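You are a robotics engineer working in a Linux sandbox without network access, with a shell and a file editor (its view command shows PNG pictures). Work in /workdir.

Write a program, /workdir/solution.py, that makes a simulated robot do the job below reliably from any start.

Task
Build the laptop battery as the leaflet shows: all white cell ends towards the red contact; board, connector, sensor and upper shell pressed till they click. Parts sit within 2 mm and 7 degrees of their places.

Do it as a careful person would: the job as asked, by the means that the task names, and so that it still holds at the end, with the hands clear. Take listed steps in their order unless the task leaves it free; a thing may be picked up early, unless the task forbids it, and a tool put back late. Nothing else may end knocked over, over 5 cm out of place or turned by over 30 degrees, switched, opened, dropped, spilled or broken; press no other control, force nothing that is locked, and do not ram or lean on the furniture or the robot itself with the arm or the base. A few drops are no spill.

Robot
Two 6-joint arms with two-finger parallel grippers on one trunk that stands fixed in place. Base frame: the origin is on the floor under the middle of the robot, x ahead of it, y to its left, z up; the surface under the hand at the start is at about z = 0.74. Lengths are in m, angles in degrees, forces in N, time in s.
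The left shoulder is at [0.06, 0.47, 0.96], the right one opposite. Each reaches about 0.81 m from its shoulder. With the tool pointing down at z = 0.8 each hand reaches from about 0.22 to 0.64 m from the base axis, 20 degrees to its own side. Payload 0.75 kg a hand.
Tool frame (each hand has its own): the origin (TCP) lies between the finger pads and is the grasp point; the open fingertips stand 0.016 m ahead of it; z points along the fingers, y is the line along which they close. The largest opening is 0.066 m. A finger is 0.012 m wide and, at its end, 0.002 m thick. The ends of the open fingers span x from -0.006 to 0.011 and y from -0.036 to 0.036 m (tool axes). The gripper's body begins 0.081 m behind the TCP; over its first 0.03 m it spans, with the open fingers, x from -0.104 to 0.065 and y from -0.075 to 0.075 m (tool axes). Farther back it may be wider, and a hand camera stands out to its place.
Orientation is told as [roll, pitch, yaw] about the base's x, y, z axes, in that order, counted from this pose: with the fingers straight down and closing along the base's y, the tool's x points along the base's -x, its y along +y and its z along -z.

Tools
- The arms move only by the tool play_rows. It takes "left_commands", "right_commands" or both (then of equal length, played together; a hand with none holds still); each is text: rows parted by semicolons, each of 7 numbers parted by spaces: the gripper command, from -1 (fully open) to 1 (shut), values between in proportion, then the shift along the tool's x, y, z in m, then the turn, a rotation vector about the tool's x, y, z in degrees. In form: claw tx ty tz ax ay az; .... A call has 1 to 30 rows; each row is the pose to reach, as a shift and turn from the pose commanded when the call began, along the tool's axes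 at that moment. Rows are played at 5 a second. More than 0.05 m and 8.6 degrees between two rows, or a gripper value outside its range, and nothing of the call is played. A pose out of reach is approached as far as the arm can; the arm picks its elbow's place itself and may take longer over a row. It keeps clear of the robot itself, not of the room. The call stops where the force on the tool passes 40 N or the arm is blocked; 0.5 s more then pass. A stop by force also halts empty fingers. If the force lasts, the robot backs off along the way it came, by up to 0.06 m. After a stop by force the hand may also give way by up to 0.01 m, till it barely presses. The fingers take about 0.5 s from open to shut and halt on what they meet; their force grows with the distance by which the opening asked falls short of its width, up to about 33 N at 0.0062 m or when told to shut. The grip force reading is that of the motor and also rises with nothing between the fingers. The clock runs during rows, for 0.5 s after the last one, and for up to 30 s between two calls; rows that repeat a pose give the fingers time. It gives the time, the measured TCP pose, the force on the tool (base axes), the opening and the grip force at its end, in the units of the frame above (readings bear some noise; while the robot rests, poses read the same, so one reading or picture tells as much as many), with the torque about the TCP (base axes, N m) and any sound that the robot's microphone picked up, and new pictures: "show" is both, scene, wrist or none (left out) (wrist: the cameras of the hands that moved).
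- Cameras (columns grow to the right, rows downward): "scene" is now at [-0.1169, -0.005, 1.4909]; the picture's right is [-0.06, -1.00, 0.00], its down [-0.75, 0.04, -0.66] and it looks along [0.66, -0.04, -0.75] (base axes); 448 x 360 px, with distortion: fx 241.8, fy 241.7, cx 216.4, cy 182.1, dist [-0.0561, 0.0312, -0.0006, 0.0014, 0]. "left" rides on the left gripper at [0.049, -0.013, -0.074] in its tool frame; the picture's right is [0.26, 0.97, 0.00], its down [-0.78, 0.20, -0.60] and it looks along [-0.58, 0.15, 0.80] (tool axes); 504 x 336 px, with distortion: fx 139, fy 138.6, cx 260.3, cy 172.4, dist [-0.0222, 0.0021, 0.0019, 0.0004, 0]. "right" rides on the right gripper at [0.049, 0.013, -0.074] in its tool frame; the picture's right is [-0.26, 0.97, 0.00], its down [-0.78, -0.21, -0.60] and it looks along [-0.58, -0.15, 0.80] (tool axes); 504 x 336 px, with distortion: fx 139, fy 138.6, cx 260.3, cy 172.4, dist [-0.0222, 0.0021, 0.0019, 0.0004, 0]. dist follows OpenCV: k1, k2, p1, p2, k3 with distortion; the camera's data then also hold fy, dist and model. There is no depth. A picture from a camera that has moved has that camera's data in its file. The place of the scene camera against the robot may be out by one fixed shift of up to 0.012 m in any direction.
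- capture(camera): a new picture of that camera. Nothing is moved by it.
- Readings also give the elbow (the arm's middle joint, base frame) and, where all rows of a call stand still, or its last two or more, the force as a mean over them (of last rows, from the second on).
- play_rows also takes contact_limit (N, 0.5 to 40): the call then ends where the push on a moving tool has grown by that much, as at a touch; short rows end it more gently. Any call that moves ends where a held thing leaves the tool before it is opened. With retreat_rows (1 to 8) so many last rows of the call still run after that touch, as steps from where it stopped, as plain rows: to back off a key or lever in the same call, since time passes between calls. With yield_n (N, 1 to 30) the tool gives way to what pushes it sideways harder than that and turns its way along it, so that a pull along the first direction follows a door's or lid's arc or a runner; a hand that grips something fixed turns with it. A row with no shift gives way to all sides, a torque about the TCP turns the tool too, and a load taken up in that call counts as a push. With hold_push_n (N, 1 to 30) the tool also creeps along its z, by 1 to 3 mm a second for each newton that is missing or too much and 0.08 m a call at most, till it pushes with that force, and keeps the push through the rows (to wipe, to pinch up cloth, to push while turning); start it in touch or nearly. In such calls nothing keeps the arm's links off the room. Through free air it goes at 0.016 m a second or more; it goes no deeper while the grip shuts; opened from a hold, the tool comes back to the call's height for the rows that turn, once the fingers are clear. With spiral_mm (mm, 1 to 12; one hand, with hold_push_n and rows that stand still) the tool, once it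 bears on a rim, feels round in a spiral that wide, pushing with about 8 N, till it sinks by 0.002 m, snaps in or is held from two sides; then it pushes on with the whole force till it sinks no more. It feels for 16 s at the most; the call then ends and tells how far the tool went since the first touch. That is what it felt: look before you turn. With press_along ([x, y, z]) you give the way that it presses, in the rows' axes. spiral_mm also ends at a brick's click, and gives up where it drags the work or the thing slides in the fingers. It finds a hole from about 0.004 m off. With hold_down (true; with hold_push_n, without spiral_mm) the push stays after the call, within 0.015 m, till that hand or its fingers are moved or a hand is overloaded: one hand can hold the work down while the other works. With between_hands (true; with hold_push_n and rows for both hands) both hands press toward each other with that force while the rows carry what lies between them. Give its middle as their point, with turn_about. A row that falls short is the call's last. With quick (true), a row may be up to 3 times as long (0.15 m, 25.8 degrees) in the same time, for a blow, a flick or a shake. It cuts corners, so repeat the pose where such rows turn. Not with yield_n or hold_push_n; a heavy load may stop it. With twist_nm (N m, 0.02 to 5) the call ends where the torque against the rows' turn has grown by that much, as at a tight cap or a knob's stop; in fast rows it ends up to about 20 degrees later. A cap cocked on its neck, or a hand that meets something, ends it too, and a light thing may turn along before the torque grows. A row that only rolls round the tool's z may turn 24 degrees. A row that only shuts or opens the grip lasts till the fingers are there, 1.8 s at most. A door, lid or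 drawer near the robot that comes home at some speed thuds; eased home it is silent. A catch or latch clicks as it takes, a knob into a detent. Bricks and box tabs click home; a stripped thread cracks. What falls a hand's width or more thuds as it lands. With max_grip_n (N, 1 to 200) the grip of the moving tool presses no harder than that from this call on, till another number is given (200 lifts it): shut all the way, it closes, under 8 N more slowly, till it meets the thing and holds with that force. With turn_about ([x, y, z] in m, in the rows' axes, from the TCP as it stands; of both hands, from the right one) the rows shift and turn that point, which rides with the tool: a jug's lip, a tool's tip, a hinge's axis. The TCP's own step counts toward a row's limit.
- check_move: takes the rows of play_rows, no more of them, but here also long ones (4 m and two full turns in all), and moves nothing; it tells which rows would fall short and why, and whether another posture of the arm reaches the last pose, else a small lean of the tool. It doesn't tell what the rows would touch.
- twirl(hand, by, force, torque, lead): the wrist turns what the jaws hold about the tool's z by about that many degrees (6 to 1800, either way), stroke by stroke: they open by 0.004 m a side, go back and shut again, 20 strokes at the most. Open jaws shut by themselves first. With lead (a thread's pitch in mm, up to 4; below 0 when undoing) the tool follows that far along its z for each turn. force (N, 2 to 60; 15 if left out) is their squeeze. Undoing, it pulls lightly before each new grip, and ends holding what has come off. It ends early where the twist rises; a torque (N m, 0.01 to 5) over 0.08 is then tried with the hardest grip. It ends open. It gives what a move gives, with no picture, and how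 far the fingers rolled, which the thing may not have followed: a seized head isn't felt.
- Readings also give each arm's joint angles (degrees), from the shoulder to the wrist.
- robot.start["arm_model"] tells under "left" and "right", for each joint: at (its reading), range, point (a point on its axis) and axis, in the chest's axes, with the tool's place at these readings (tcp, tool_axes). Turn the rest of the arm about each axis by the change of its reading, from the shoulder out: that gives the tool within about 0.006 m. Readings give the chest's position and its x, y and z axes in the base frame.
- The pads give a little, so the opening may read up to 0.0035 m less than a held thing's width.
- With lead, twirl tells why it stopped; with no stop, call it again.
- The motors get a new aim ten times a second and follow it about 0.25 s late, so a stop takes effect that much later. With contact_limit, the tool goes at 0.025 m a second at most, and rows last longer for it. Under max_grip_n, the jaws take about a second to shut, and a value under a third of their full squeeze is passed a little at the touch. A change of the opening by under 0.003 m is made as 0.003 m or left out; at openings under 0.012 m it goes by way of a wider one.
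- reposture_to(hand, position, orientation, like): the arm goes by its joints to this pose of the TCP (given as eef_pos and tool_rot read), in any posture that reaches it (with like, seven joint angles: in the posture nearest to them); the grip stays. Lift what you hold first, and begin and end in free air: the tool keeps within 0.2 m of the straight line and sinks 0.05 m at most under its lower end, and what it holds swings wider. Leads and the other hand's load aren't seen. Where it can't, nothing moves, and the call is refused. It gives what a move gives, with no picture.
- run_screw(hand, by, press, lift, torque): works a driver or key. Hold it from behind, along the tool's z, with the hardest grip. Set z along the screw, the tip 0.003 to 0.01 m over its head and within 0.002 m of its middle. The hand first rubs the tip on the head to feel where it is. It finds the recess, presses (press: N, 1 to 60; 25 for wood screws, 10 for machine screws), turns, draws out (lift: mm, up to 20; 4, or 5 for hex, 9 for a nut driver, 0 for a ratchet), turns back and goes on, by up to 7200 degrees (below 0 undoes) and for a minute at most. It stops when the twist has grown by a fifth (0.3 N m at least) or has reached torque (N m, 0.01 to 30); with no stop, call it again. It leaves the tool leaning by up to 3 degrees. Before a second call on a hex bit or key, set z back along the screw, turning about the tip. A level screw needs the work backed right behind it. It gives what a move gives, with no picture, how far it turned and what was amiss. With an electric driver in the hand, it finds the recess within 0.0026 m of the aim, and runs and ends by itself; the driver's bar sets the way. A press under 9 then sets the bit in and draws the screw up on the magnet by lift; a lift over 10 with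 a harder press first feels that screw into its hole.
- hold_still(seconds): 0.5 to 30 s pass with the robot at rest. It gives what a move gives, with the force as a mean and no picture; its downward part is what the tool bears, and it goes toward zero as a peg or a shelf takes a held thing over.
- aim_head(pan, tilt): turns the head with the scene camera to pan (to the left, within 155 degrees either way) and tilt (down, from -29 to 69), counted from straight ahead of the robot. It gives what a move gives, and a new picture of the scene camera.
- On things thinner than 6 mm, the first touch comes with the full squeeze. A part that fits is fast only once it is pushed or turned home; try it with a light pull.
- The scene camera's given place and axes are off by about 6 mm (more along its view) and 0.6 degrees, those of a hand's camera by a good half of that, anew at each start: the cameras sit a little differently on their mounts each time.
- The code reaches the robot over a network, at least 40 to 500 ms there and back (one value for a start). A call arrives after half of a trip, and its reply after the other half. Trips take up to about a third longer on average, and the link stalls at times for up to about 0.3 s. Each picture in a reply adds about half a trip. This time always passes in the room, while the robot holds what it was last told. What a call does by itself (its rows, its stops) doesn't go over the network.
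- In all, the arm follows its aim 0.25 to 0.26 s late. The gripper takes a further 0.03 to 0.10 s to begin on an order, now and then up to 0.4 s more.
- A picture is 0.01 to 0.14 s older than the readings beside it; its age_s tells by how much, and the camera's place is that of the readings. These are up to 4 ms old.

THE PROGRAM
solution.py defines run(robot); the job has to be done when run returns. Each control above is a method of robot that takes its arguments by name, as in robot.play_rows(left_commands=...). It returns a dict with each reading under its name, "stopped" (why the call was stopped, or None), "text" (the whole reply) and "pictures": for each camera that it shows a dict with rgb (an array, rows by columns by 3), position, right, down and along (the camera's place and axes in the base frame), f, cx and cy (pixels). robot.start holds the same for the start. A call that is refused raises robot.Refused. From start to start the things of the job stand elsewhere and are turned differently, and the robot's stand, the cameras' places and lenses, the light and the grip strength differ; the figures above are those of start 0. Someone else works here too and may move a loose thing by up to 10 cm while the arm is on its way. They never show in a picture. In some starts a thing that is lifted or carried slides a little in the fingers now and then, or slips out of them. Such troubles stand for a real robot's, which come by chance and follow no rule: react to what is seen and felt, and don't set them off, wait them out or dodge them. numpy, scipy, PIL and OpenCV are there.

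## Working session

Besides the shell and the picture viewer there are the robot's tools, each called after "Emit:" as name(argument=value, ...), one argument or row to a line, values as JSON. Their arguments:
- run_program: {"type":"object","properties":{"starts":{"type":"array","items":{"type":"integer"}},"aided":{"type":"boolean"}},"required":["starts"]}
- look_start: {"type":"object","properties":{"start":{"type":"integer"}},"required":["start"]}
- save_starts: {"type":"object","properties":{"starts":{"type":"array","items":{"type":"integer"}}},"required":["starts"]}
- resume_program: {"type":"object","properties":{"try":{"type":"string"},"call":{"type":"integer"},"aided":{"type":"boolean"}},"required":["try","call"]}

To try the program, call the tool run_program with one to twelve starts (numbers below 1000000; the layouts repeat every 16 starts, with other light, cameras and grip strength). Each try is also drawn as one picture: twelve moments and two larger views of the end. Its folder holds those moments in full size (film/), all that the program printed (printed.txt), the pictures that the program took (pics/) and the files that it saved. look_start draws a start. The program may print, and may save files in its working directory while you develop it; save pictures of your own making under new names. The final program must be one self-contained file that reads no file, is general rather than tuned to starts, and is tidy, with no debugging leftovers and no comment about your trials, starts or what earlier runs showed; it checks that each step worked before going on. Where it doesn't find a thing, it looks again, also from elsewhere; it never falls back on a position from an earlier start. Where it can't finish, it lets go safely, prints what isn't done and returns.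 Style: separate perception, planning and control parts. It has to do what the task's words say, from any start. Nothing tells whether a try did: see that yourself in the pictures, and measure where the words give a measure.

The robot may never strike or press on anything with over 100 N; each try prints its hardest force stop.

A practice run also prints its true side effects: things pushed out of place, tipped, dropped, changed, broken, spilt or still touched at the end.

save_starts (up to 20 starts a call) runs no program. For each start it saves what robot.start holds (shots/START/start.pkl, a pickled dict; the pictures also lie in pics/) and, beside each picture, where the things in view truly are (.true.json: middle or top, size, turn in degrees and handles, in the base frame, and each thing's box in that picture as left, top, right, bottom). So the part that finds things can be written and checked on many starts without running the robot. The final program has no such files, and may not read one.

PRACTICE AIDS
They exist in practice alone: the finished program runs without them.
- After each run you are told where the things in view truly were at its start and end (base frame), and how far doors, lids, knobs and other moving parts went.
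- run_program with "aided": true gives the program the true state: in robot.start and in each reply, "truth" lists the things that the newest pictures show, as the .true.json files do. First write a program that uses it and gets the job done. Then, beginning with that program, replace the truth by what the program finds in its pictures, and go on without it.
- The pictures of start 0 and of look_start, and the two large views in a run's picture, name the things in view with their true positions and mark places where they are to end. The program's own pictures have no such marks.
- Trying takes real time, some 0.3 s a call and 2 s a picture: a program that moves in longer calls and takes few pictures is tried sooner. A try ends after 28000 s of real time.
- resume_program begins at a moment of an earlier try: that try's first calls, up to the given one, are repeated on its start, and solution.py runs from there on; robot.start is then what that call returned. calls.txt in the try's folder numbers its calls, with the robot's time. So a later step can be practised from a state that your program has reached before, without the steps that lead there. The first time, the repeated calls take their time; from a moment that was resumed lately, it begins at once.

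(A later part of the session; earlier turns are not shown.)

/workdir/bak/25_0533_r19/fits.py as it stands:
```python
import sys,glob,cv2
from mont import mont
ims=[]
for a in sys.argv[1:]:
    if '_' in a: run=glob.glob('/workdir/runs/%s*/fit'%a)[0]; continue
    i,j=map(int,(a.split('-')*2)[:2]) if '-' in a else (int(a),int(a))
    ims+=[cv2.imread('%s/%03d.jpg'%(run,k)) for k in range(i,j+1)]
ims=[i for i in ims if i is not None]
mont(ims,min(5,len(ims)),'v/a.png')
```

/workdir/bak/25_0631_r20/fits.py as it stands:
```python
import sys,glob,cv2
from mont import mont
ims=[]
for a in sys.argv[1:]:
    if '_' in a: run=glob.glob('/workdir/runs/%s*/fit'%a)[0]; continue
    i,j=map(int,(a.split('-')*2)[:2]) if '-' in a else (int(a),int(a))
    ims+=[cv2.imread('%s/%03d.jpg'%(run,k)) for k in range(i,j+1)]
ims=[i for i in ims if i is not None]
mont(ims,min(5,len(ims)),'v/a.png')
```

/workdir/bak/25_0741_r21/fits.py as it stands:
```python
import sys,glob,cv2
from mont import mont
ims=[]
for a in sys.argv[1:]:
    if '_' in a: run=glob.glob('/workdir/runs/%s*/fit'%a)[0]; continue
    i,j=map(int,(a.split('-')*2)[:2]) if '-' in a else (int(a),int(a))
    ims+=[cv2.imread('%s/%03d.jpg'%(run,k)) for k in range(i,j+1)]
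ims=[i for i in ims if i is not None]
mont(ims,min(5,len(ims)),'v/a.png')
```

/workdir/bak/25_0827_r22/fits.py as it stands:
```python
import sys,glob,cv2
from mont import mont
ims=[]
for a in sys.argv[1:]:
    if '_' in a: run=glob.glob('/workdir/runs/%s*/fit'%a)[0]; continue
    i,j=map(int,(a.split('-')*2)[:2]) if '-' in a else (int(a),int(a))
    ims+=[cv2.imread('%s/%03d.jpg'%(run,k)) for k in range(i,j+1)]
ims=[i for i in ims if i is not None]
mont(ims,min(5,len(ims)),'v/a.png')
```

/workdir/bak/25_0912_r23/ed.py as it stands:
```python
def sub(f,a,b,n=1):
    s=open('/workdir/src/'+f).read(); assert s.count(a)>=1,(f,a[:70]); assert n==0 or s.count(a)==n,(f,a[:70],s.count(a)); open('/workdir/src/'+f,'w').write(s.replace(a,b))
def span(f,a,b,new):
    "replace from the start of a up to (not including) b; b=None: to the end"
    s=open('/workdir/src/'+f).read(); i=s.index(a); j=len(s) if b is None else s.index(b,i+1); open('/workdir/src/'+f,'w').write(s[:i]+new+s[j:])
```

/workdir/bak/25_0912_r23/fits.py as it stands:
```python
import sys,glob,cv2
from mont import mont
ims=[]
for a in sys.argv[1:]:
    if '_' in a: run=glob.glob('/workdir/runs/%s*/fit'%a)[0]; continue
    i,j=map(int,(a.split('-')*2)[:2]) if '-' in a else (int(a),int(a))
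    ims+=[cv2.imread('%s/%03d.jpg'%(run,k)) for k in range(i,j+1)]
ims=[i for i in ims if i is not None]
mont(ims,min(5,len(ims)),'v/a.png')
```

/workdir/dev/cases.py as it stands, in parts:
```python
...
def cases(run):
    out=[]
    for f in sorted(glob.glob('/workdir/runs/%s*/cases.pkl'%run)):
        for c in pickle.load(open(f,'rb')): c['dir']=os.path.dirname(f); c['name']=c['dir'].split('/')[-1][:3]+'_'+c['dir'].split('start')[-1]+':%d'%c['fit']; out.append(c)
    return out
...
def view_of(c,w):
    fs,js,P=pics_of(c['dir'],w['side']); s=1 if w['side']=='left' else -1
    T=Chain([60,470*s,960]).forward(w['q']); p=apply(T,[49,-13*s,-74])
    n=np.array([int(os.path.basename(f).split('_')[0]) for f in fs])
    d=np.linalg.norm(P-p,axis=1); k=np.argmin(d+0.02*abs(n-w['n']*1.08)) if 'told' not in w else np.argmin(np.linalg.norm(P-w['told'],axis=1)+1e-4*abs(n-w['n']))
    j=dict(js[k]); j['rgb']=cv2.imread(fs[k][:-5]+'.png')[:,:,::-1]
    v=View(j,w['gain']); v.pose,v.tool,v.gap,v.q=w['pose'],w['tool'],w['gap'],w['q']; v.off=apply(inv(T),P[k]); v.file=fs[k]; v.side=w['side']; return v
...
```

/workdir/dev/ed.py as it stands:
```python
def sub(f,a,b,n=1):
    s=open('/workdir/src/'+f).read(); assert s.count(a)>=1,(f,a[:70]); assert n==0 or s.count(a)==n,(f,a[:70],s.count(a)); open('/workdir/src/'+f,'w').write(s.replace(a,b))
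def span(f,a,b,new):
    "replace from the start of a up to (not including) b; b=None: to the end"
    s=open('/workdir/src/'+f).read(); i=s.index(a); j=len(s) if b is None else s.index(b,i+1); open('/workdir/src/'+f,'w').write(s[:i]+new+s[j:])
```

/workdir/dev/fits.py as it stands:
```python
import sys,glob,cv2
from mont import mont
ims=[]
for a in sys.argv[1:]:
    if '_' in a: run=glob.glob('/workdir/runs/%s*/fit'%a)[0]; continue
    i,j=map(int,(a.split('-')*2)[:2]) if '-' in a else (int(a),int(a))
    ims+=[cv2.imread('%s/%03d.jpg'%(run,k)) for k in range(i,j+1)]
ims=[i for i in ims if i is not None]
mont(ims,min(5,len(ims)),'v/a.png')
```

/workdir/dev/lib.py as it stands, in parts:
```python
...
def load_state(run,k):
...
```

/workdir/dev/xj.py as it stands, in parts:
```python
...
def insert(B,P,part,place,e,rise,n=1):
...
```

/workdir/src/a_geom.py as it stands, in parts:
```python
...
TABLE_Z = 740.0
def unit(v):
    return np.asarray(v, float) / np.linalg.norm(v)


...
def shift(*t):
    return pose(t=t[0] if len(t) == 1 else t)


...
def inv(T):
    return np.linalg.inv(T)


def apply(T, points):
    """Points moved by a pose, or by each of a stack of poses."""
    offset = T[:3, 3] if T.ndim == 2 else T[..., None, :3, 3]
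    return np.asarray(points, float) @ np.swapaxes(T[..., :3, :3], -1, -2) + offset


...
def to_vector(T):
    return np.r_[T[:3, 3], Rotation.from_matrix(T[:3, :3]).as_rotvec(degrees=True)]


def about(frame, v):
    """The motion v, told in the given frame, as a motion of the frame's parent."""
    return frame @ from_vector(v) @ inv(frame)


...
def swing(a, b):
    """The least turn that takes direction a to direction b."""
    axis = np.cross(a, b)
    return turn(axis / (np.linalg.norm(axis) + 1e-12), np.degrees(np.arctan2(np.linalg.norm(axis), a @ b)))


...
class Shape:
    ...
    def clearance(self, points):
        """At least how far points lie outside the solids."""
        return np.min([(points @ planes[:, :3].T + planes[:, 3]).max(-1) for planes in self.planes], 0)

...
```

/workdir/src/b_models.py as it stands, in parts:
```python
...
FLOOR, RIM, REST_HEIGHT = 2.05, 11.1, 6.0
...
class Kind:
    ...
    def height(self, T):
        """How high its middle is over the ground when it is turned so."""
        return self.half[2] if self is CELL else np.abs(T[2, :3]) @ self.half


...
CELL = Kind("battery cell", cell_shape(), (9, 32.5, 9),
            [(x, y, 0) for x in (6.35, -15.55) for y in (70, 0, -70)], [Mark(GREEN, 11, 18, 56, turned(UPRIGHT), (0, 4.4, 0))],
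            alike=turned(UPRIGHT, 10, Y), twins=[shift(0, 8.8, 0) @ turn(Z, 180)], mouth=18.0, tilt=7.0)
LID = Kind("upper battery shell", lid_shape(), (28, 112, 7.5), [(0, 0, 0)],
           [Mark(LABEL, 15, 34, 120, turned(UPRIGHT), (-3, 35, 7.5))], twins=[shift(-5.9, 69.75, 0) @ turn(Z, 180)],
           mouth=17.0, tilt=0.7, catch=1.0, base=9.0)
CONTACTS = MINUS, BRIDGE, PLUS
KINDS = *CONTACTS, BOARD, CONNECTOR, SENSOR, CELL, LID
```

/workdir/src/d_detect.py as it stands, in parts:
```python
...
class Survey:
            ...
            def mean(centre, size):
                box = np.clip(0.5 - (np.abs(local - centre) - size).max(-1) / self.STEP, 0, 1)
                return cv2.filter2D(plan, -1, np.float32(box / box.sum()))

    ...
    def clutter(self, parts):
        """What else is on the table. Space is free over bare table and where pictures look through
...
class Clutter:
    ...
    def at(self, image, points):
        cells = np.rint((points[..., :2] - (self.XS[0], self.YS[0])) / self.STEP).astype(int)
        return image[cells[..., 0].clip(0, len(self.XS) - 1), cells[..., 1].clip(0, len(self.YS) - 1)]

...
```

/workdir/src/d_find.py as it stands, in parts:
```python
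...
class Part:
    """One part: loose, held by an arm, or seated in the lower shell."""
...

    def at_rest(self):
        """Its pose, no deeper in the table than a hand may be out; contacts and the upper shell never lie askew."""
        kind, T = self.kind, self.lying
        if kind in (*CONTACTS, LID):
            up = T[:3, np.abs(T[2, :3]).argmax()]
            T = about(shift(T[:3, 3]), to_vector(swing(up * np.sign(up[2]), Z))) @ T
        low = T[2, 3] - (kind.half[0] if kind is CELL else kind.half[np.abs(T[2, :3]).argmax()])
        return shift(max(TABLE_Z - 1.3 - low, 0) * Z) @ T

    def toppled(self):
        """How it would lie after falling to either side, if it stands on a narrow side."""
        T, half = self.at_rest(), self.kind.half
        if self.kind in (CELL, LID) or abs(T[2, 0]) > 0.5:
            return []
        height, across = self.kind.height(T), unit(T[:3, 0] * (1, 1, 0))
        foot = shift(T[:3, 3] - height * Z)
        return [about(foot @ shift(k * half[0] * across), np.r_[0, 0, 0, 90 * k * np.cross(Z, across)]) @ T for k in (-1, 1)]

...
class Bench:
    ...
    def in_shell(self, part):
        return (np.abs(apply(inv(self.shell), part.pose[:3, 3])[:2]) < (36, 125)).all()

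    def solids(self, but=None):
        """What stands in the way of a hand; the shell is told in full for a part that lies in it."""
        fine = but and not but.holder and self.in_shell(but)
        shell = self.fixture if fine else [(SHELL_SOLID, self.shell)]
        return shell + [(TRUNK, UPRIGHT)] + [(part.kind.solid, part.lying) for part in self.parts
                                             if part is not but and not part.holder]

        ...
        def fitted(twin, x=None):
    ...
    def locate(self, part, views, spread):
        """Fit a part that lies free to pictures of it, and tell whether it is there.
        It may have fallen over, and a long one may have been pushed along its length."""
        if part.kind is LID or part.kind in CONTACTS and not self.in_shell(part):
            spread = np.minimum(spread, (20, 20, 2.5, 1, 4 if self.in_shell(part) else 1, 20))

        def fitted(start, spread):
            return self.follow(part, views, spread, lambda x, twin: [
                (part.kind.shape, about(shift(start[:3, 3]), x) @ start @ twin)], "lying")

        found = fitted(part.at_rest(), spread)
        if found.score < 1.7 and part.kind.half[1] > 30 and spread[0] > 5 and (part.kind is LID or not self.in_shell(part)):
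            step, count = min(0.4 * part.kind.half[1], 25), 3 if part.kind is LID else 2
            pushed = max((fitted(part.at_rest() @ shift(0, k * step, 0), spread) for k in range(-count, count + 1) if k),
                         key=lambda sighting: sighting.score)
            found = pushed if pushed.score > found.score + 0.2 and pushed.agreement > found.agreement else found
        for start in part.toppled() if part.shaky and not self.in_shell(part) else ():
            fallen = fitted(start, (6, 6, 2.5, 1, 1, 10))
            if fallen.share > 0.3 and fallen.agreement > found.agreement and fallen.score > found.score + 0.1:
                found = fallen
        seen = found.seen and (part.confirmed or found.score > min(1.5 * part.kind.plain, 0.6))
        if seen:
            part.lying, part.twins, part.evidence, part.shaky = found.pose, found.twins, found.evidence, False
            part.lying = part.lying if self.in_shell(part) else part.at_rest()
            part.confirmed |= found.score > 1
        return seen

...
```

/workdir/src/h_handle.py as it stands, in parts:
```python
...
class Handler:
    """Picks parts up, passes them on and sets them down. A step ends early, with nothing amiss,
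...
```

```bash
cd /workdir && dev/py dev/fits.py 023_start155 252 254 257 258 263 268 269 274 275 280 && cat src/c_fit.py | sed -n 95,275p
```

```text
        run = np.c_[np.zeros(len(pace)), pace.cumsum(1)]
        count = np.ceil(run[:, -1] / self.STEP).astype(int)
        self.edge = np.repeat(np.arange(len(edges)), count)
        self.along = np.concatenate([np.interp((np.arange(n) + 0.5) / n * r[-1], r, np.linspace(0, 1, 9))
                                     for n, r in zip(count, run)])
        self.part = 1.0 / count[self.edge]
        self.length = run[self.edge, -1] * self.part
        self.piece = self.edge * 1000 + np.concatenate([np.arange(n) * max(1, round(n / self.PIECE)) // n
                                                        for n in count])
        points = self.points(edges)
        self.keep((points[:, 2] > 12) & view.inside(view.pixels(points), 4)
                  & (np.linalg.norm(points, axis=1) < reach))
        eye, scene = view.pose[:3, 3], list(bodies) + list(others)
        rays = apply(view.pose, self.points(edges)) - eye
        self.keep(cast(scene, eye, rays, 0.03)[0] > 1)
        if not len(self.edge):
            self.expected = np.zeros((0, 3))
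            return
        pixels, normals = self.locate(edges)
        first, count = np.unique(self.piece, return_index=True, return_counts=True)[1:]
        middle = first + count // 2
        ahead, behind = (cast(scene, eye, view.rays(pixels[middle] + side * normals[middle]))[1]
                         for side in (0.15, -0.15))
        self.expected = 2 * (ahead - behind) / (ahead + behind).mean(1, keepdims=True)

    def keep(self, chosen):
        self.edge, self.along = self.edge[chosen], self.along[chosen]
        self.part, self.length = self.part[chosen], self.length[chosen]
        self.piece = np.unique(self.piece[chosen], return_inverse=True)[1]

    def edges(self, bodies):
        camera = inv(self.view.pose)
        return np.concatenate([apply(camera @ T, shape.outline(eye))
                               for (shape, T), eye in zip(bodies, self.eyes)])

    def points(self, edges, ahead=0.0):
        t = (self.along + ahead * self.part)[:, None]
        return edges[self.edge, 0] * (1 - t) + edges[self.edge, 1] * t

    def locate(self, edges):
        pixels = self.view.pixels(self.points(edges))
        run = self.view.pixels(self.points(edges, 0.1)) - pixels
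        normals = run[:, ::-1] * [1, -1]
        return pixels, normals / (np.linalg.norm(normals, axis=1, keepdims=True) + 1e-12)

    def scores(self, points, normals, chosen, smooth):
        """From -1 to 1, for each of a stack of placings of the chosen points: how well the
        picture shows the expected contrasts there. Hue counts for more than shade."""
        view = self.view
        slope, weight, _ = view.slopes(smooth)
        wanted = 3 * self.expected - 2 * self.expected.mean(1, keepdims=True)
        wanted = (wanted / (np.linalg.norm(wanted, axis=1, keepdims=True) + 1))[self.piece[chosen]].astype(np.float32)
        at = view.pixels(points).astype(np.float32)
        total = 0.0
        for k in (0, 1):
            seen = cv2.remap(slope[:, :, k] * weight[..., None], at, None, cv2.INTER_LINEAR)
            total += seen.reshape(len(at), -1) @ (wanted * normals[:, k:k + 1]).ravel()
        return total * 2.5 * view.width_of_edge(smooth) / (np.linalg.norm(wanted, axis=1).sum() + 1e-6)

    def agreement(self, bodies, smooth=0.6):
        if len(self.edge) < 10:
            return 0.0
        edges = self.edges(bodies)
        return float(self.scores(self.points(edges)[None], self.locate(edges)[1], slice(None), smooth)[0])

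    def linearise(self, place, x, spread):
        """Some of the points, their normals, and how they move for each parameter's spread."""
        size = np.linalg.norm(self.expected, axis=1)[self.piece]
        chosen = np.flatnonzero(size >= min(0.3, np.median(size)))
        chosen = chosen[::1 + len(chosen) // 400]
        edges = self.edges(place(x))
        points, normals = self.points(edges)[chosen], self.locate(edges)[1][chosen]
        moves = np.stack([self.points(self.edges(place(x + 0.01 * e)))[chosen] - points for e in np.diag(spread)])
        across = ((self.view.pixels(points + moves) - self.view.pixels(points)) * normals).sum(2)
        return chosen, points, normals, 100 * moves, 100 * across

    def equations(self, place, x, smooth):
        """Normal equations for a step of the parameters x of place(x). The picture's gradient
        is explained by blurred edges whose contrasts are solved for along with the step."""
        view, size = self.view, len(x)
        slope, weight, level = view.slopes(smooth)
        pixels, normals = self.locate(self.edges(place(x)))
        moves = np.stack([((view.pixels(self.points(self.edges(place(x + 0.01 * e)))) - pixels) * normals).sum(1)
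                          for e in np.eye(size)], 1) * 100
        width = view.width_of_edge(smooth)
        radius = int(np.ceil(2.4 * width))
        grid = np.array([g for g in itertools.product(range(-radius, radius + 1), repeat=2)
                         if np.hypot(*g) <= radius + 0.5])
        near = np.rint(pixels).astype(int)[:, None] + grid
        offset = near - pixels[:, None]
        bell = np.exp(-(offset ** 2).sum(2) / (2 * width ** 2)) / (2 * np.pi * width ** 2)
        bell *= self.length[:, None] * view.inside(near, 0)
        flank = bell * (offset * normals[:, None]).sum(2) / width ** 2
        cells, row = np.unique(near[..., 1].clip(0, view.height - 1) * view.width
                               + near[..., 0].clip(0, view.width - 1), return_inverse=True)
        row = (2 * row.reshape(bell.shape)[..., None] + [0, 1]).ravel()
        starts = np.arange(len(pixels) + 1) * 2 * len(grid)

        def spread(values):
            return sparse.csc_matrix(((values[..., None] * normals[:, None]).ravel(), row, starts),
                                     (2 * len(cells), len(pixels)))

        member = sparse.csr_matrix((np.ones(len(pixels)), self.piece, np.arange(len(pixels) + 1)))
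        drawn, moved = (spread(bell) @ member).tocsr(), spread(flank)
        seen = slope.reshape(-1, 2, 3)[cells].reshape(-1, 3)
        even = np.repeat(weight.ravel()[cells], 2) * 3.3
        centre = near[:, len(grid) // 2]
        bright = member.T @ level[centre[:, 1].clip(0, view.height - 1),
                                  centre[:, 0].clip(0, view.width - 1)] / np.bincount(self.piece)
        likely = self.expected * bright[:, None]
        firm = 1 / (0.6 * np.linalg.norm(likely, axis=1) + 0.15 * bright + 3) ** 2
        trust = even
        for _ in range(2):
            weighted = sparse.diags(trust) @ drawn
            solver = splu((weighted.T @ weighted + sparse.diags(firm)).tocsc())
            contrast = solver.solve(weighted.T @ (seen * trust[:, None]) + firm[:, None] * likely)
            left = seen - drawn @ contrast
            used, misfit = trust, (left ** 2).sum(1) * even ** 2
            trust = even / np.sqrt(1 + np.repeat(misfit[::2] + misfit[1::2], 2) * width ** 2 / 0.2)
        H, g = np.zeros((size, size)), np.zeros(size)
        for k in range(3):
            J = (moved @ (contrast[self.piece, k:k + 1] * moves)) * used[:, None]
            cross = weighted.T @ J
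            H += J.T @ J - cross.T @ solver.solve(cross)
            g += J.T @ (left[:, k] * used)
        return H, g


class Fit:
    """Fits parameters, which are expected within `spread` of zero, to pictures. A sight is a
    view, a function from the parameters to (shape, pose) pairs, and bodies that may hide them."""

    def __init__(self, sights, spread, x=None, reach=260.0):
        self.sights, self.spread, self.reach = sights, np.asarray(spread, float), reach
        self.x = np.zeros(len(spread)) if x is None else np.array(x, float)
        self.information = np.zeros((len(spread), len(spread)))
        self.agreement = self.length = 0.0

    def outlines(self):
        found = [(Outline(view, place(self.x), others, self.reach), place) for view, place, others in self.sights]
        return [(outline, place) for outline, place in found if len(outline.edge) >= 10]

    def search(self, scales=(3.0, 1.6, 0.8), swarm=1500):
        """Move to the best agreement that a swarm finds as it is narrowed scale by scale."""
        parts = [(outline, *outline.linearise(place, self.x, self.spread)) for outline, place in self.outlines()]
        if not parts:
            return self
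        chance, size = np.random.default_rng(len(parts[0][2])), len(self.x)
        across = np.concatenate([part[-1] for part in parts], 1)
        steps = np.r_[np.zeros((1, size)), chance.normal(size=(swarm, size))]
        for scale in np.repeat(scales, 3):
            score = np.mean([outline.scores(points + np.tensordot(steps, moves, 1), normals, chosen, scale)
                             for outline, chosen, points, normals, moves, _ in parts], 0)
            best = steps[np.argsort(0.002 * ((steps + self.x / self.spread) ** 2).sum(1) - score)[:20]]
            tight = 4 * np.eye(size) + across @ across.T * size / (across.shape[1] * scale ** 2)
            noise = chance.normal(size=(300, size)) @ np.linalg.inv(np.linalg.cholesky(tight))
            steps = np.r_[best, np.repeat(best, 15, 0) + noise]
        self.x = self.x + best[0] * self.spread
        return self

    def refine(self, smoothing=(1.0, 0.6)):
        prior = np.diag(self.spread ** -2.0)
        for smooth in smoothing:
            outlines = self.outlines()
            for _ in range(5 if outlines else 0):
                H, g = map(sum, zip(*(outline.equations(place, self.x, smooth) for outline, place in outlines)))
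                step = np.linalg.solve(H + prior, g - prior @ self.x)
                self.x, self.information = self.x + 1.2 * step, H
                if step @ H @ step < 1.0:
                    break
        return self.rate(outlines)

    def rate(self, outlines):
        self.length = sum(len(outline.edge) for outline, _ in outlines)
        self.agreement = sum(len(outline.edge) * outline.agreement(place(self.x))
                             for outline, place in outlines) / max(self.length, 1)
        return self

    @property
    def covariance(self):
        return np.linalg.inv(self.information + np.diag(self.spread ** -2.0))
```

View /workdir/v/a.png

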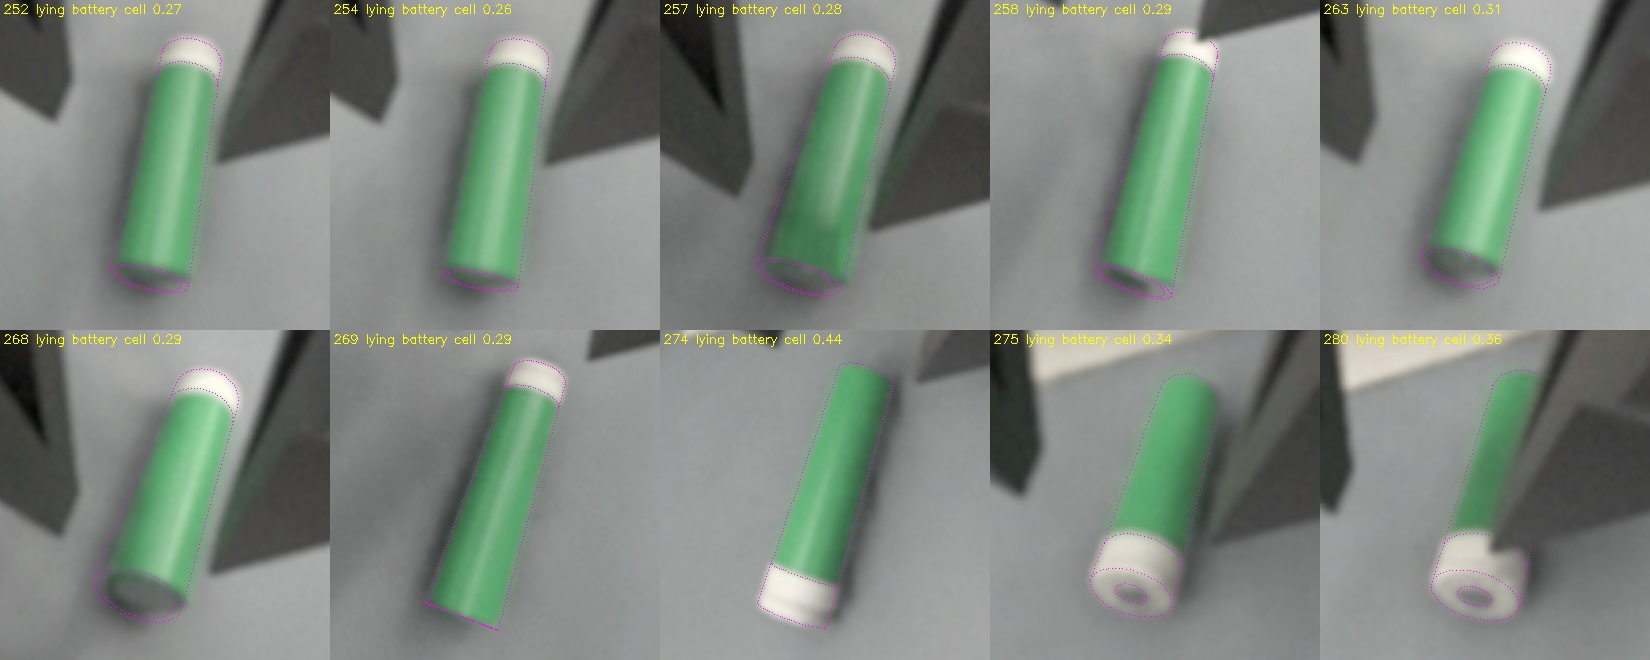

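```bash
cd /workdir && cat > dev/cellfit.py <<'E'
from cases import *
import multiprocessing as mp
def groups():
    out=[]
    for run in ('022','023'):
        last=None
        for c in cases(run):
            if c['tag']!='lying' or KINDS[c['kind']] is not CELL or not c['true']: continue
            key=(c['dir'],tuple(w['n'] for w in c['views']))
            if np.abs(apply(inv(c['shell']),c['start'][:3,3])[:2]).tolist()<[36,1e9] and abs(apply(inv(c['shell']),c['start'][:3,3])[1])<125: continue
            if c['spread'][0]==3: continue
            if key!=last: out.append([c])
            else: out[-1].append(c)
            last=key
    G=[]
    for a,b in zip(out,out[1:]):
        if len(a[0]['views'])==1 and len(b[0]['views'])==2 and b[0]['views'][0]['n']==a[0]['views'][0]['n'] and a[0]['dir']==b[0]['dir']: G.append((a[0],b[0]))
    return G
def one(g):
    a,b=g; B,arms,P=load_state(a['dir'].split('/')[-1],7); B.shell=a['shell']; B.parts=[Part(KINDS[k],T) for k,T in a['others']]
    p=Part(CELL,a['start']); p.confirmed=True; B.parts.append(p)
    vs=[view_of(b,w) for w in b['views']]
    ok=B.locate(p,vs[:1],Handler.ROUGH); ok2=B.locate(p,vs,Handler.NEAR)
    def err(T):
        d=T[:3,3]-b['true']['at']; d-=T[:3,1]*(d@T[:3,1]); return np.r_[d@np.cross(T[:3,1],Z),d[2],np.degrees(np.arcsin(abs(T[2,1])))]
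    return b['name'],b['true']['centre'][2],err(b['T']),err(p.lying),ok and ok2
if __name__=='__main__':
    G=groups(); print(len(G))
    R=mp.Pool(2).map(one,G)
    for r in R:
        if abs(r[2][1]-r[3][1])>1.2 or not r[4] or abs(r[3][1])>2.5: print(*r)
    o,n=np.array([r[2] for r in R]),np.array([r[3] for r in R])
    print('old',o.mean(0),o.std(0),'new',n.mean(0),n.std(0))
E
python3 - <<'E'
import sys; sys.path.insert(0,'dev')
from ed import *
sub('d_find.py','''        if part.kind is LID or part.kind in CONTACTS and not self.in_shell(part):
            spread = np.minimum(spread, (20, 20, 2.5, 1, 4 if self.in_shell(part) else 1, 20))
''','''        if part.kind is LID or part.kind in CONTACTS and not self.in_shell(part):
            spread = np.minimum(spread, (20, 20, 2.5, 1, 4 if self.in_shell(part) else 1, 20))
        if part.kind is CELL and self.on_table(part):
            axis = part.lying[:3, 1]
            part.lying = about(part.lying, np.zeros(6)) @ part.lying
            part.lying = about(shift(part.lying[:3, 3]), to_vector(swing(axis, unit(axis * (1, 1, 0))))) @ part.lying
            part.lying[2, 3] = TABLE_Z + CELL.half[2]
            spread = np.minimum(spread, (20, 20, 1.2, 1, 1, 20))
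''')
sub('d_find.py','''    def solids(self, but=None):''','''    def on_table(self, part):
        """Whether a part is clear of the rests and of the lower shell."""
        points = apply(part.pose, part.kind.cloud)
        return self.clutter.at(self.clutter.ground, points).max() < TABLE_Z + 2.5 and clearance(points, self.fixture) > 0

    def solids(self, but=None):''')
E
time dev/py dev/cellfit.py; sed -n 1,80p src/a_geom.py
```

```text
119
022_117:164 0.749 [0.23 0.05 4.66] [ 0.02 -1.3   1.13] True
022_117:190 0.749 [ 0.84 -2.6   1.62] [ 0.2  -1.29  0.41] True
022_131:233 0.749 [0.2  1.25 2.91] [-0.19  0.03  1.11] True
022_138:177 0.749 [0.36 2.4  5.47] [0.1  0.51 0.9 ] True
023_119:196 0.749 [ 3.16 12.37  4.09] [ 0.17 -1.16  0.69] True
023_119:207 0.749 [-1.09 14.49 11.89] [-0.2  -0.08  0.77] True
023_120:158 0.749 [ 0.32 -2.81  1.47] [ 0.45 -1.3   0.1 ] True
023_120:184 0.755 [ 0.99 -3.04  2.03] [ 0.99 -3.04  2.03] True
023_124:188 0.749 [0.89 1.91 5.29] [ 0.3  -0.88  0.57] True
023_124:197 0.749 [-0.44 -2.72  0.78] [-0.44 -1.3   0.1 ] True
023_125:138 0.749 [-0.09  1.03  3.39] [-0.35 -0.26  1.28] True
023_125:192 0.749 [0.12 2.16 2.75] [0.12 0.68 0.07] True
023_126:154 0.749 [ 0.43 -3.19  1.08] [ 0.32 -1.3   0.08] True
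023_127:250 0.755 [ 0.57 -3.28  3.89] [ 0.57 -3.28  3.89] True
023_127:315 0.749 [ 0.19 -3.26  3.37] [-0.18 -1.31  0.86] True
023_128:204 0.752 [ 0.09 -3.08  4.75] [ 0.09 -3.08  4.75] True
023_128:226 0.749 [ 0.99 -2.7   2.13] [ 0.87 -1.3   0.54] True
023_128:245 0.749 [-1.28 -2.82  0.46] [-1.4  -1.31  0.23] True
023_129:178 0.755 [0.18 5.09 6.23] [0.18 5.09 6.23] True
023_132:188 0.749 [-0.5   3.65  7.76] [-0.7   1.68  0.69] True
023_146:174 0.749 [ 0.58 -4.36  3.69] [ 0.23 -1.3   0.15] True
023_146:283 0.749 [-12.07   6.1    6.3 ] [-1.56  0.06  0.94] True
023_146:294 0.749 [-6.08  5.8  10.71] [ 0.14 -1.28  0.64] True
023_155:195 0.749 [ 1.63 -2.67  4.02] [ 1.34 -0.82  0.82] True
023_155:257 0.749 [1.94 2.24 6.23] [ 0.05 -1.3   0.71] True
023_155:268 0.749 [4.12 4.11 5.78] [ 1.1  -1.32  1.02] True
old [ 0.05 -0.18  2.41] [1.47 2.56 2.14] new [ 0.07 -0.63  1.12] [0.63 1.03 1.5 ]
import collections
import functools
import itertools
import re

import cv2
import numpy as np
from scipy import sparse
from scipy.sparse.linalg import splu
from scipy.spatial import ConvexHull
from scipy.spatial.transform import Rotation

# ======================================================================================
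# Geometry. Lengths are in mm, angles in degrees, poses are 4 x 4 matrices.
# ======================================================================================

X, Y, Z = np.eye(3)
TABLE_Z = 740.0


def unit(v):
    return np.asarray(v, float) / np.linalg.norm(v)


def pose(R=np.eye(3), t=(0, 0, 0)):
    T = np.eye(4)
    T[:3, :3], T[:3, 3] = R, t
    return T


def shift(*t):
    return pose(t=t[0] if len(t) == 1 else t)


def turn(axis, angle=1.0):
    return pose(cv2.Rodrigues(np.radians(np.asarray(axis, float) * angle))[0])


def inv(T):
    return np.linalg.inv(T)


def apply(T, points):
    """Points moved by a pose, or by each of a stack of poses."""
    offset = T[:3, 3] if T.ndim == 2 else T[..., None, :3, 3]
    return np.asarray(points, float) @ np.swapaxes(T[..., :3, :3], -1, -2) + offset


def from_vector(v):
    """The pose for a shift and a rotation vector."""
    return shift(v[:3]) @ turn(v[3:])


def to_vector(T):
    return np.r_[T[:3, 3], Rotation.from_matrix(T[:3, :3]).as_rotvec(degrees=True)]


def about(frame, v):
    """The motion v, told in the given frame, as a motion of the frame's parent."""
    return frame @ from_vector(v) @ inv(frame)


def distance(A, B):
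    """How far two poses lie apart, in mm and degrees."""
    v = to_vector(inv(A) @ B)
    return np.linalg.norm(v[:3]), np.linalg.norm(v[3:])


def between(A, B, step=30.0, angle=6.0):
    """Poses along the straight way from A to B, without A."""
    v = to_vector(inv(A) @ B)
    count = int(max(np.linalg.norm(v[:3]) / step, np.linalg.norm(v[3:]) / angle)) + 1
    return [A @ from_vector(v * k / count) for k in range(1, count + 1)]


def swing(a, b):
    """The least turn that takes direction a to direction b."""
    axis = np.cross(a, b)
    return turn(axis / (np.linalg.norm(axis) + 1e-12), np.degrees(np.arctan2(np.linalg.norm(axis), a @ b)))

real	1m54.618s
user	3m41.105s
sys	0m0.961s
```

```bash
cd /workdir && python3 - <<'E'
import sys; sys.path.insert(0,'dev')
from ed import *
span('d_find.py','        if part.kind is CELL and self.on_table(part):','\n        def fitted(start, spread):','''        ground = self.even_ground(part)
        if ground:
            part.lying, spread = part.levelled(), np.minimum(spread, (20, 20, 1.2, 1, 1, 20))
            part.lying[2, 3] = ground + part.kind.height(part.lying)
''')
span('d_find.py','    def on_table(self, part):','    def solids(self, but=None):','''    def even_ground(self, part):
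        """The height of the table or the rest under a part; None where it may lie askew."""
        points = apply(part.lying, part.kind.cloud)
        if clearance(points, self.fixture) > 0 and not self.in_shell(part):
            if self.clutter.at(self.clutter.ground, points).max() < TABLE_Z + 2.5:
                return TABLE_Z
            if self.clutter.at(self.clutter.ground, apply(part.lying, 0.4 * part.kind.cloud)).min() > TABLE_Z + 5:
                return TABLE_Z + REST_HEIGHT

''')
span('d_find.py','    def at_rest(self):','    def toppled(self):','''    def levelled(self):
        """Its pose if it lies flat."""
        T = self.lying
        if self.kind is CELL:
            turned = swing(T[:3, 1], unit(T[:3, 1] * (1, 1, 0)))
        else:
            up = T[:3, np.abs(T[2, :3]).argmax()]
            turned = swing(up * np.sign(up[2]), Z)
        return about(shift(T[:3, 3]), to_vector(turned)) @ T

    def at_rest(self):
        """Its pose, no deeper in the table than a hand may be out; contacts and the upper shell never lie askew."""
        kind, T = self.kind, self.levelled() if self.kind in (*CONTACTS, LID) else self.lying
        low = T[2, 3] - (kind.half[0] if kind is CELL else kind.half[np.abs(T[2, :3]).argmax()])
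        return shift(max(TABLE_Z - 1.3 - low, 0) * Z) @ T

''')
E
cat > dev/cellfit.py <<'E'
from cases import *
import multiprocessing as mp
def groups():
    out=[]
    for run in ('022','023'):
        last=None
        for c in cases(run):
            if c['tag']!='lying' or not c['true']: continue
            key=(c['dir'],c['kind'],tuple(w['n'] for w in c['views']))
            p=np.abs(apply(inv(c['shell']),c['start'][:3,3])[:2])
            if p[0]<36 and p[1]<125: continue
            if c['spread'][0]==3: continue
            if key!=last: out.append([c])
            else: out[-1].append(c)
            last=key
    G=[]
    for a,b in zip(out,out[1:]):
        if len(a[0]['views'])==1 and len(b[0]['views'])==2 and b[0]['views'][0]['n']==a[0]['views'][0]['n'] and a[0]['dir']==b[0]['dir'] and a[0]['kind']==b[0]['kind']:
            if KINDS[a[0]['kind']] is not CELL or b[0]['true']['centre'][2]>0.75: G.append((a[0],b[0]))
    return G
def one(g):
    a,b=g; B,arms,P=load_state(a['dir'].split('/')[-1],0); B.shell=a['shell']; B.parts=[Part(KINDS[k],T) for k,T in a['others']]
    p=Part(KINDS[a['kind']],a['start']); p.confirmed=True; p.twins=a['twins']; p.evidence=np.zeros(len(p.twins)); B.parts.append(p)
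    vs=[view_of(b,w) for w in b['views']]; g=B.even_ground(p)
    ok=B.locate(p,vs[:1],Handler.ROUGH); ok2=B.locate(p,vs,Handler.NEAR)
    def err(T):
        d=T[:3,3]-b['true']['at']
        return np.r_[d@b['views'][-1]['tool'][:3,:3],d[2]]
    return b['name'],b['kind'],g,b['true']['centre'][2],err(b['T']),err(p.lying),ok and ok2
if __name__=='__main__':
    G=groups(); print(len(G))
    R=mp.Pool(2).map(one,G)
    for r in R:
        if np.abs(r[4]-r[5]).max()>1.5 or not r[6] or abs(r[5][3])>2.8: print(*r)
    for k in range(8):
        o,n=np.array([r[4] for r in R if r[1]==k]),np.array([r[5] for r in R if r[1]==k])
        print(KINDS[k].name,len(o),'old',o.mean(0),o.std(0),'new',n.mean(0),n.std(0))
E
time dev/py dev/cellfit.py
```

```text
232
022_116:13 0 746.0 0.755 [-1.45  4.94  3.61 -3.81] [0.61 2.17 0.1  0.  ] False
022_117:100 4 740.0 0.748 [ 1.07 -0.23 -0.82  0.83] [ 0.53  0.44  0.92 -1.01] True
022_137:151 5 740.0 0.743 [-1.16  0.56  2.8  -2.81] [-0.82  0.38  1.29 -1.3 ] True
022_138:49 1 746.0 0.751 [ -9.96 -17.04  -1.4    1.41] [ -9.29 -17.11  -3.42   3.43] True
022_138:56 1 746.0 0.752 [-0.1  -0.1  -0.95  0.95] [-0.7  -0.16  0.64 -0.63] True
022_138:183 6 746.0 0.755 [ 1.27  0.1  -2.2   2.02] [ 0.45  0.51  0.14 -0.19] True
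023_118:13 0 746.0 0.755 [-3.67  5.29  2.95 -3.52] [-0.54  2.75 -1.79  1.67] True
023_118:21 0 746.0 0.755 [-0.08  2.64 -4.08  4.02] [-0.73  3.   -0.92  0.8 ] True
023_118:31 0 746.0 0.751 [ 15.26 -65.9   -3.16   3.13] [ 15.93 -66.31  -5.06   5.02] True
023_118:40 0 746.0 0.751 [ 1.73  9.04 -3.38  3.39] [ 1.94  8.96 -3.86  3.87] True
023_118:45 0 None 0.748 [ 3.01  0.48 -4.55  4.55] [ 3.01  0.48 -4.55  4.55] True
023_119:13 0 746.0 0.755 [-0.73  0.08  3.07 -3.07] [ 1.39  0.44  0.09 -0.09] True
023_119:49 1 746.0 0.755 [-2.29 -0.92  2.99 -2.56] [-1.36 -0.63  0.91 -0.67] True
023_120:184 6 None 0.755 [-1.54  1.02  3.05 -2.99] [-1.54  1.02  3.05 -2.99] True
023_124:57 1 746.0 0.753 [ 1.92  7.31  0.93 -0.93] [ 2.12  7.55 -1.66  1.66] True
023_124:62 1 746.0 0.753 [ 1.02  0.68 -2.24  2.25] [ 0.39  0.51 -0.28  0.28] True
023_127:54 1 746.0 0.755 [-24.91  -1.26   9.39  -0.45] [-39.67  -9.07  14.21   0.  ] False
023_127:68 1 None 0.756 [ 0.04  0.46  5.65 -5.65] [ 0.04  0.46  5.65 -5.65] True
023_127:250 6 None 0.755 [-1.08  0.62  3.28 -3.2 ] [-1.08  0.62  3.28 -3.2 ] True
023_128:204 6 None 0.752 [-2.65 -0.47  3.57 -3.35] [-2.65 -0.47  3.57 -3.35] True
023_129:39 1 740.0 0.749 [ 0.75  0.52  0.2  -0.2 ] [0.73 0.36 0.01 0.  ] False
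023_129:48 1 740.0 0.753 [-0.68 -0.81  1.07 -1.07] [-1.44 -0.49  3.77 -3.77] True
023_129:92 3 None 0.749 [ 0.66  0.44 -0.69  0.28] [-0.25  0.3   1.05 -0.78] True
023_129:178 6 746.0 0.755 [ 1.84 -0.19 -5.19  5.31] [-0.73  1.16 -0.03 -0.02] True
023_132:132 5 None 0.749 [-0.75  1.52  3.82 -3.25] [-0.75  1.52  3.82 -3.25] True
023_146:117 5 740.0 0.743 [-57.56 -46.52  -0.82  -0.88] [-57.46 -46.61  -1.7    0.  ] False
minus contact 41 old [-0.01 -1.8  -0.16  0.14] [ 2.67 10.4   1.69  1.72] new [ 0.24 -1.93 -0.46  0.46] [ 2.65 10.4   1.23  1.22]
bridge contact 65 old [-1.24 -1.29 -0.01  0.12] [6.55 8.32 1.7  1.22] new [-1.5  -1.42  0.12  0.07] [7.49 8.35 2.09 1.11]
plus contact 20 old [ 0.07 -0.05 -0.32  0.33] [0.87 0.67 0.73 0.73] new [ 0.01 -0.08 -0.15  0.15] [0.94 0.67 0.39 0.4 ]
control board 21 old [-0.11  0.15 -0.69  0.63] [0.88 0.78 1.05 1.02] new [-0.2   0.12 -0.42  0.4 ] [0.83 0.79 0.97 0.93]
connector 21 old [ 0.21  0.18 -0.02  0.  ] [0.88 1.14 0.82 0.87] new [ 0.11  0.22  0.22 -0.25] [0.85 1.14 0.62 0.65]
heat sensor 29 old [-2.27 -1.45  1.09 -1.13] [10.47  8.56  1.07  0.98] new [-2.16 -1.46  0.66 -0.73] [10.47  8.58  0.88  0.71]
battery cell 18 old [ 0.12  0.12  0.69 -0.68] [1.13 0.67 2.07 2.05] new [-0.11  0.21  1.11 -1.11] [1.   0.69 1.21 1.16]
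upper battery shell 17 old [ 0.28  0.22 -0.09  0.07] [0.82 0.5  0.62 0.71] new [ 0.28  0.22 -0.13  0.11] [0.81 0.5  0.57 0.64]
real	1m26.903s
user	2m46.970s
sys	0m0.759s
```

```bash
cd /workdir && dev/py dev/fits.py 022_start116 12-13 023_start118 12-13 20-21 023_start119 12-13 023_start124 56-57 023_start129 38-39 47-48 022_start138 49; for r in 023_start124:5[4-9] 023_start129:3[7-9] 023_start129:4[0-9] 022_start138:4[6-9]; do grep -A1 -h "fit ${r#*:} " runs/${r%:*}/log.txt | cut -c1-150 | grep -v "^--"; echo; done
```

```text
[131 293]  fit 54 shell right agr 0.50 len 5611 [1.5 -1.1 0.6 -0.4 0.1 -0.3]
[131 293]  fit 55 lying bridge contact agr 0.53 len 232 [-0.1 -0.2 -0.5 0.5 -0.1 -0.1] share 0.03 [0.0]
[131 293]    truth lying err [0.3 0.8 0.6] tool [0.3 -0.8 -0.5] start off 1.5 tilt 0 
[133 300]  fit 56 lying bridge contact agr 0.34 len 222 [2.6 2.4 -0.3 0.2 0.3 1.3] share 0.50 [0.0]
[133 300]    truth lying err [-3.9 6.4 0.6] tool [2.4 7.1 -0.6] start off 7.7 tilt 90 
[134 302]  fit 57 lying bridge contact agr 0.36 len 475 [0.4 0.3 -1.5 0.5 0.8 0.1] share 0.35 [0.0]
[134 302]    truth lying err [-3.5 6.7 -0.9] tool [1.9 7.3 0.9] start off 7.5 tilt 90 
[142 317]  fit 58 lying bridge contact agr 0.35 len 228 [3.4 3.8 -1.7 0.2 -0.2 0.7] share 0.50 [0.0]
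[142 317]    truth lying err [-0.1 6.5 -2.6] tool [1.4 -6.3 2.6] start off 4.5 tilt 90 
[142 317]  fit 59 lying bridge contact agr 0.66 len 272 [1.6 7.8 7.9 0.0 0.1 0.7] share 0.67 [0.0]
[142 317]    truth lying err [0.6 -0.2 -0.1] tool [0.6 0.3 0.1] start off 11.3 tilt 90 

[88 258]  fit 37 lying bridge contact agr 0.31 len 269 [0.2 1.3 1.5 -0.0 0.0 -0.0] share -0.61 [0.0]
[88 258]    truth lying err [6.4 -9.3 -5.6] tool [-11.3 0.7 5.5] start off 14.2 tilt 0 UNSEEN
[90 266]  fit 38 lying bridge contact agr 0.45 len 233 [-1.0 0.5 0.0 -0.1 -0.0 0.0] share 0.40 [0.0]
[90 266]    truth lying err [-0.8 -0.0 -0.3] tool [0.7 0.4 0.3] start off 0.7 tilt 0 
[91 268]  fit 39 lying bridge contact agr 0.41 len 523 [-0.2 0.1 0.1 -0.1 0.1 0.1] share -0.49 [0.0]
[91 268]    truth lying err [-0.9 0.1 -0.2] tool [0.8 0.5 0.2] start off 0.8 tilt 0 UNSEEN

[95 280]  fit 40 lying bridge contact agr 0.45 len 233 [1.6 0.1 0.9 -0.1 -0.1 -0.4] share 0.21 [0.0]
[95 280]    truth lying err [1.1 0.6 -1.5] tool [-0.7 -1.1 1.5] start off 2.4 tilt 0 
[96 281]  fit 41 lying bridge contact agr 0.42 len 526 [-0.3 -0.3 1.0 -0.8 0.1 -0.1] share 0.24 [0.0]
[96 281]    truth lying err [0.8 0.3 -0.5] tool [-0.3 -0.8 0.5] start off 1.9 tilt 0 
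[103 292]  fit 42 held bridge contact agr 0.46 len 323 [-0.4 -0.1 -0.5 0.2 3.8 0.2] share 0.40 [0.0]
[103 292]    truth held err [-0.0 1.3 -1.0] tool [-1.3 0.2 1.0] start off 1.9 tilt 0 
[105 300]  fit 43 held bridge contact agr 0.53 len 324 [0.3 0.0 -0.8 1.0 -2.8 0.1] share 0.55 [0.0]
[105 300]    truth held err [-0.1 -1.0 -0.4] tool [-0.7 -0.6 0.5] start off 1.7 tilt 3 
[111 310]  fit 44 lying bridge contact agr 0.49 len 284 [-0.6 0.6 1.0 1.1 0.6 -0.2] share 0.53 [0.0]
[111 310]    truth lying err [-0.7 -0.3 0.1] tool [0.1 -0.7 -0.1] start off 1.3 tilt 0 
[111 310]  fit 45 lying bridge contact agr 0.37 len 292 [6.1 -11.2 -1.6 0.2 0.3 7.3] share 0.15 [0.0]
[111 310]    truth lying err [0.3 -2.7 -9.6] tool [-2.3 -1.3 9.6] start off 13.0 tilt 0 
[111 310]  fit 46 lying bridge contact agr 0.37 len 291 [-5.1 7.6 -2.1 0.2 0.3 7.2] share 0.16 [0.0]
[111 310]    truth lying err [-0.6 0.2 1.0] tool [0.5 -0.4 -1.0] start off 9.2 tilt 90 
[113 318]  fit 47 lying bridge contact agr 0.40 len 234 [0.2 1.1 0.1 -0.2 -0.1 0.4] share 0.53 [0.0]
[113 318]    truth lying err [-0.5 0.7 0.2] tool [-0.0 -0.9 -0.2] start off 0.8 tilt 0 
[114 320]  fit 48 lying bridge contact agr 0.37 len 506 [-0.5 -0.4 -1.3 -0.4 -0.3 0.5] share -0.04 [0.0]
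[114 320]    truth lying err [-1.0 0.3 -1.1] tool [-0.7 -0.8 1.1] start off 0.9 tilt 0 
[122 332]  fit 49 held bridge contact agr 0.28 len 177 [-0.1 0.0 -0.1 -0.2 0.9 0.3] share -0.85 [0.0]
[122 332]    truth held err [-1.2 -0.8 -1.0] tool [-1.4 0.0 1.0] start off 1.8 tilt 1 UNSEEN

[118 283]  fit 46 shell left agr 0.44 len 5205 [0.5 0.5 0.4 0.4 -0.1 0.4]
[118 283]  fit 47 lying bridge contact agr 0.51 len 245 [0.2 0.0 -0.3 0.1 -0.1 -0.2] share -0.04 [0.0]
[118 283]    truth lying err [0.6 0.0 0.8] tool [0.6 -0.0 -0.8] start off 1.1 tilt 0 
[121 293]  fit 48 lying bridge contact agr 0.27 len 221 [0.4 2.1 -1.1 0.4 0.0 -1.7] share 0.00 [0.0]
[121 293]    truth lying err [17.4 9.1 2.9] tool [-9.2 -17.3 -3.0] start off 18.8 tilt 113 
[122 295]  fit 49 lying bridge contact agr 0.24 len 483 [-0.1 0.4 -1.5 1.0 0.1 -0.1] share -0.28 [0.0]
[122 295]    truth lying err [17.3 9.6 1.4] tool [-10.0 -17.0 -1.4] start off 19.8 tilt 113 
```

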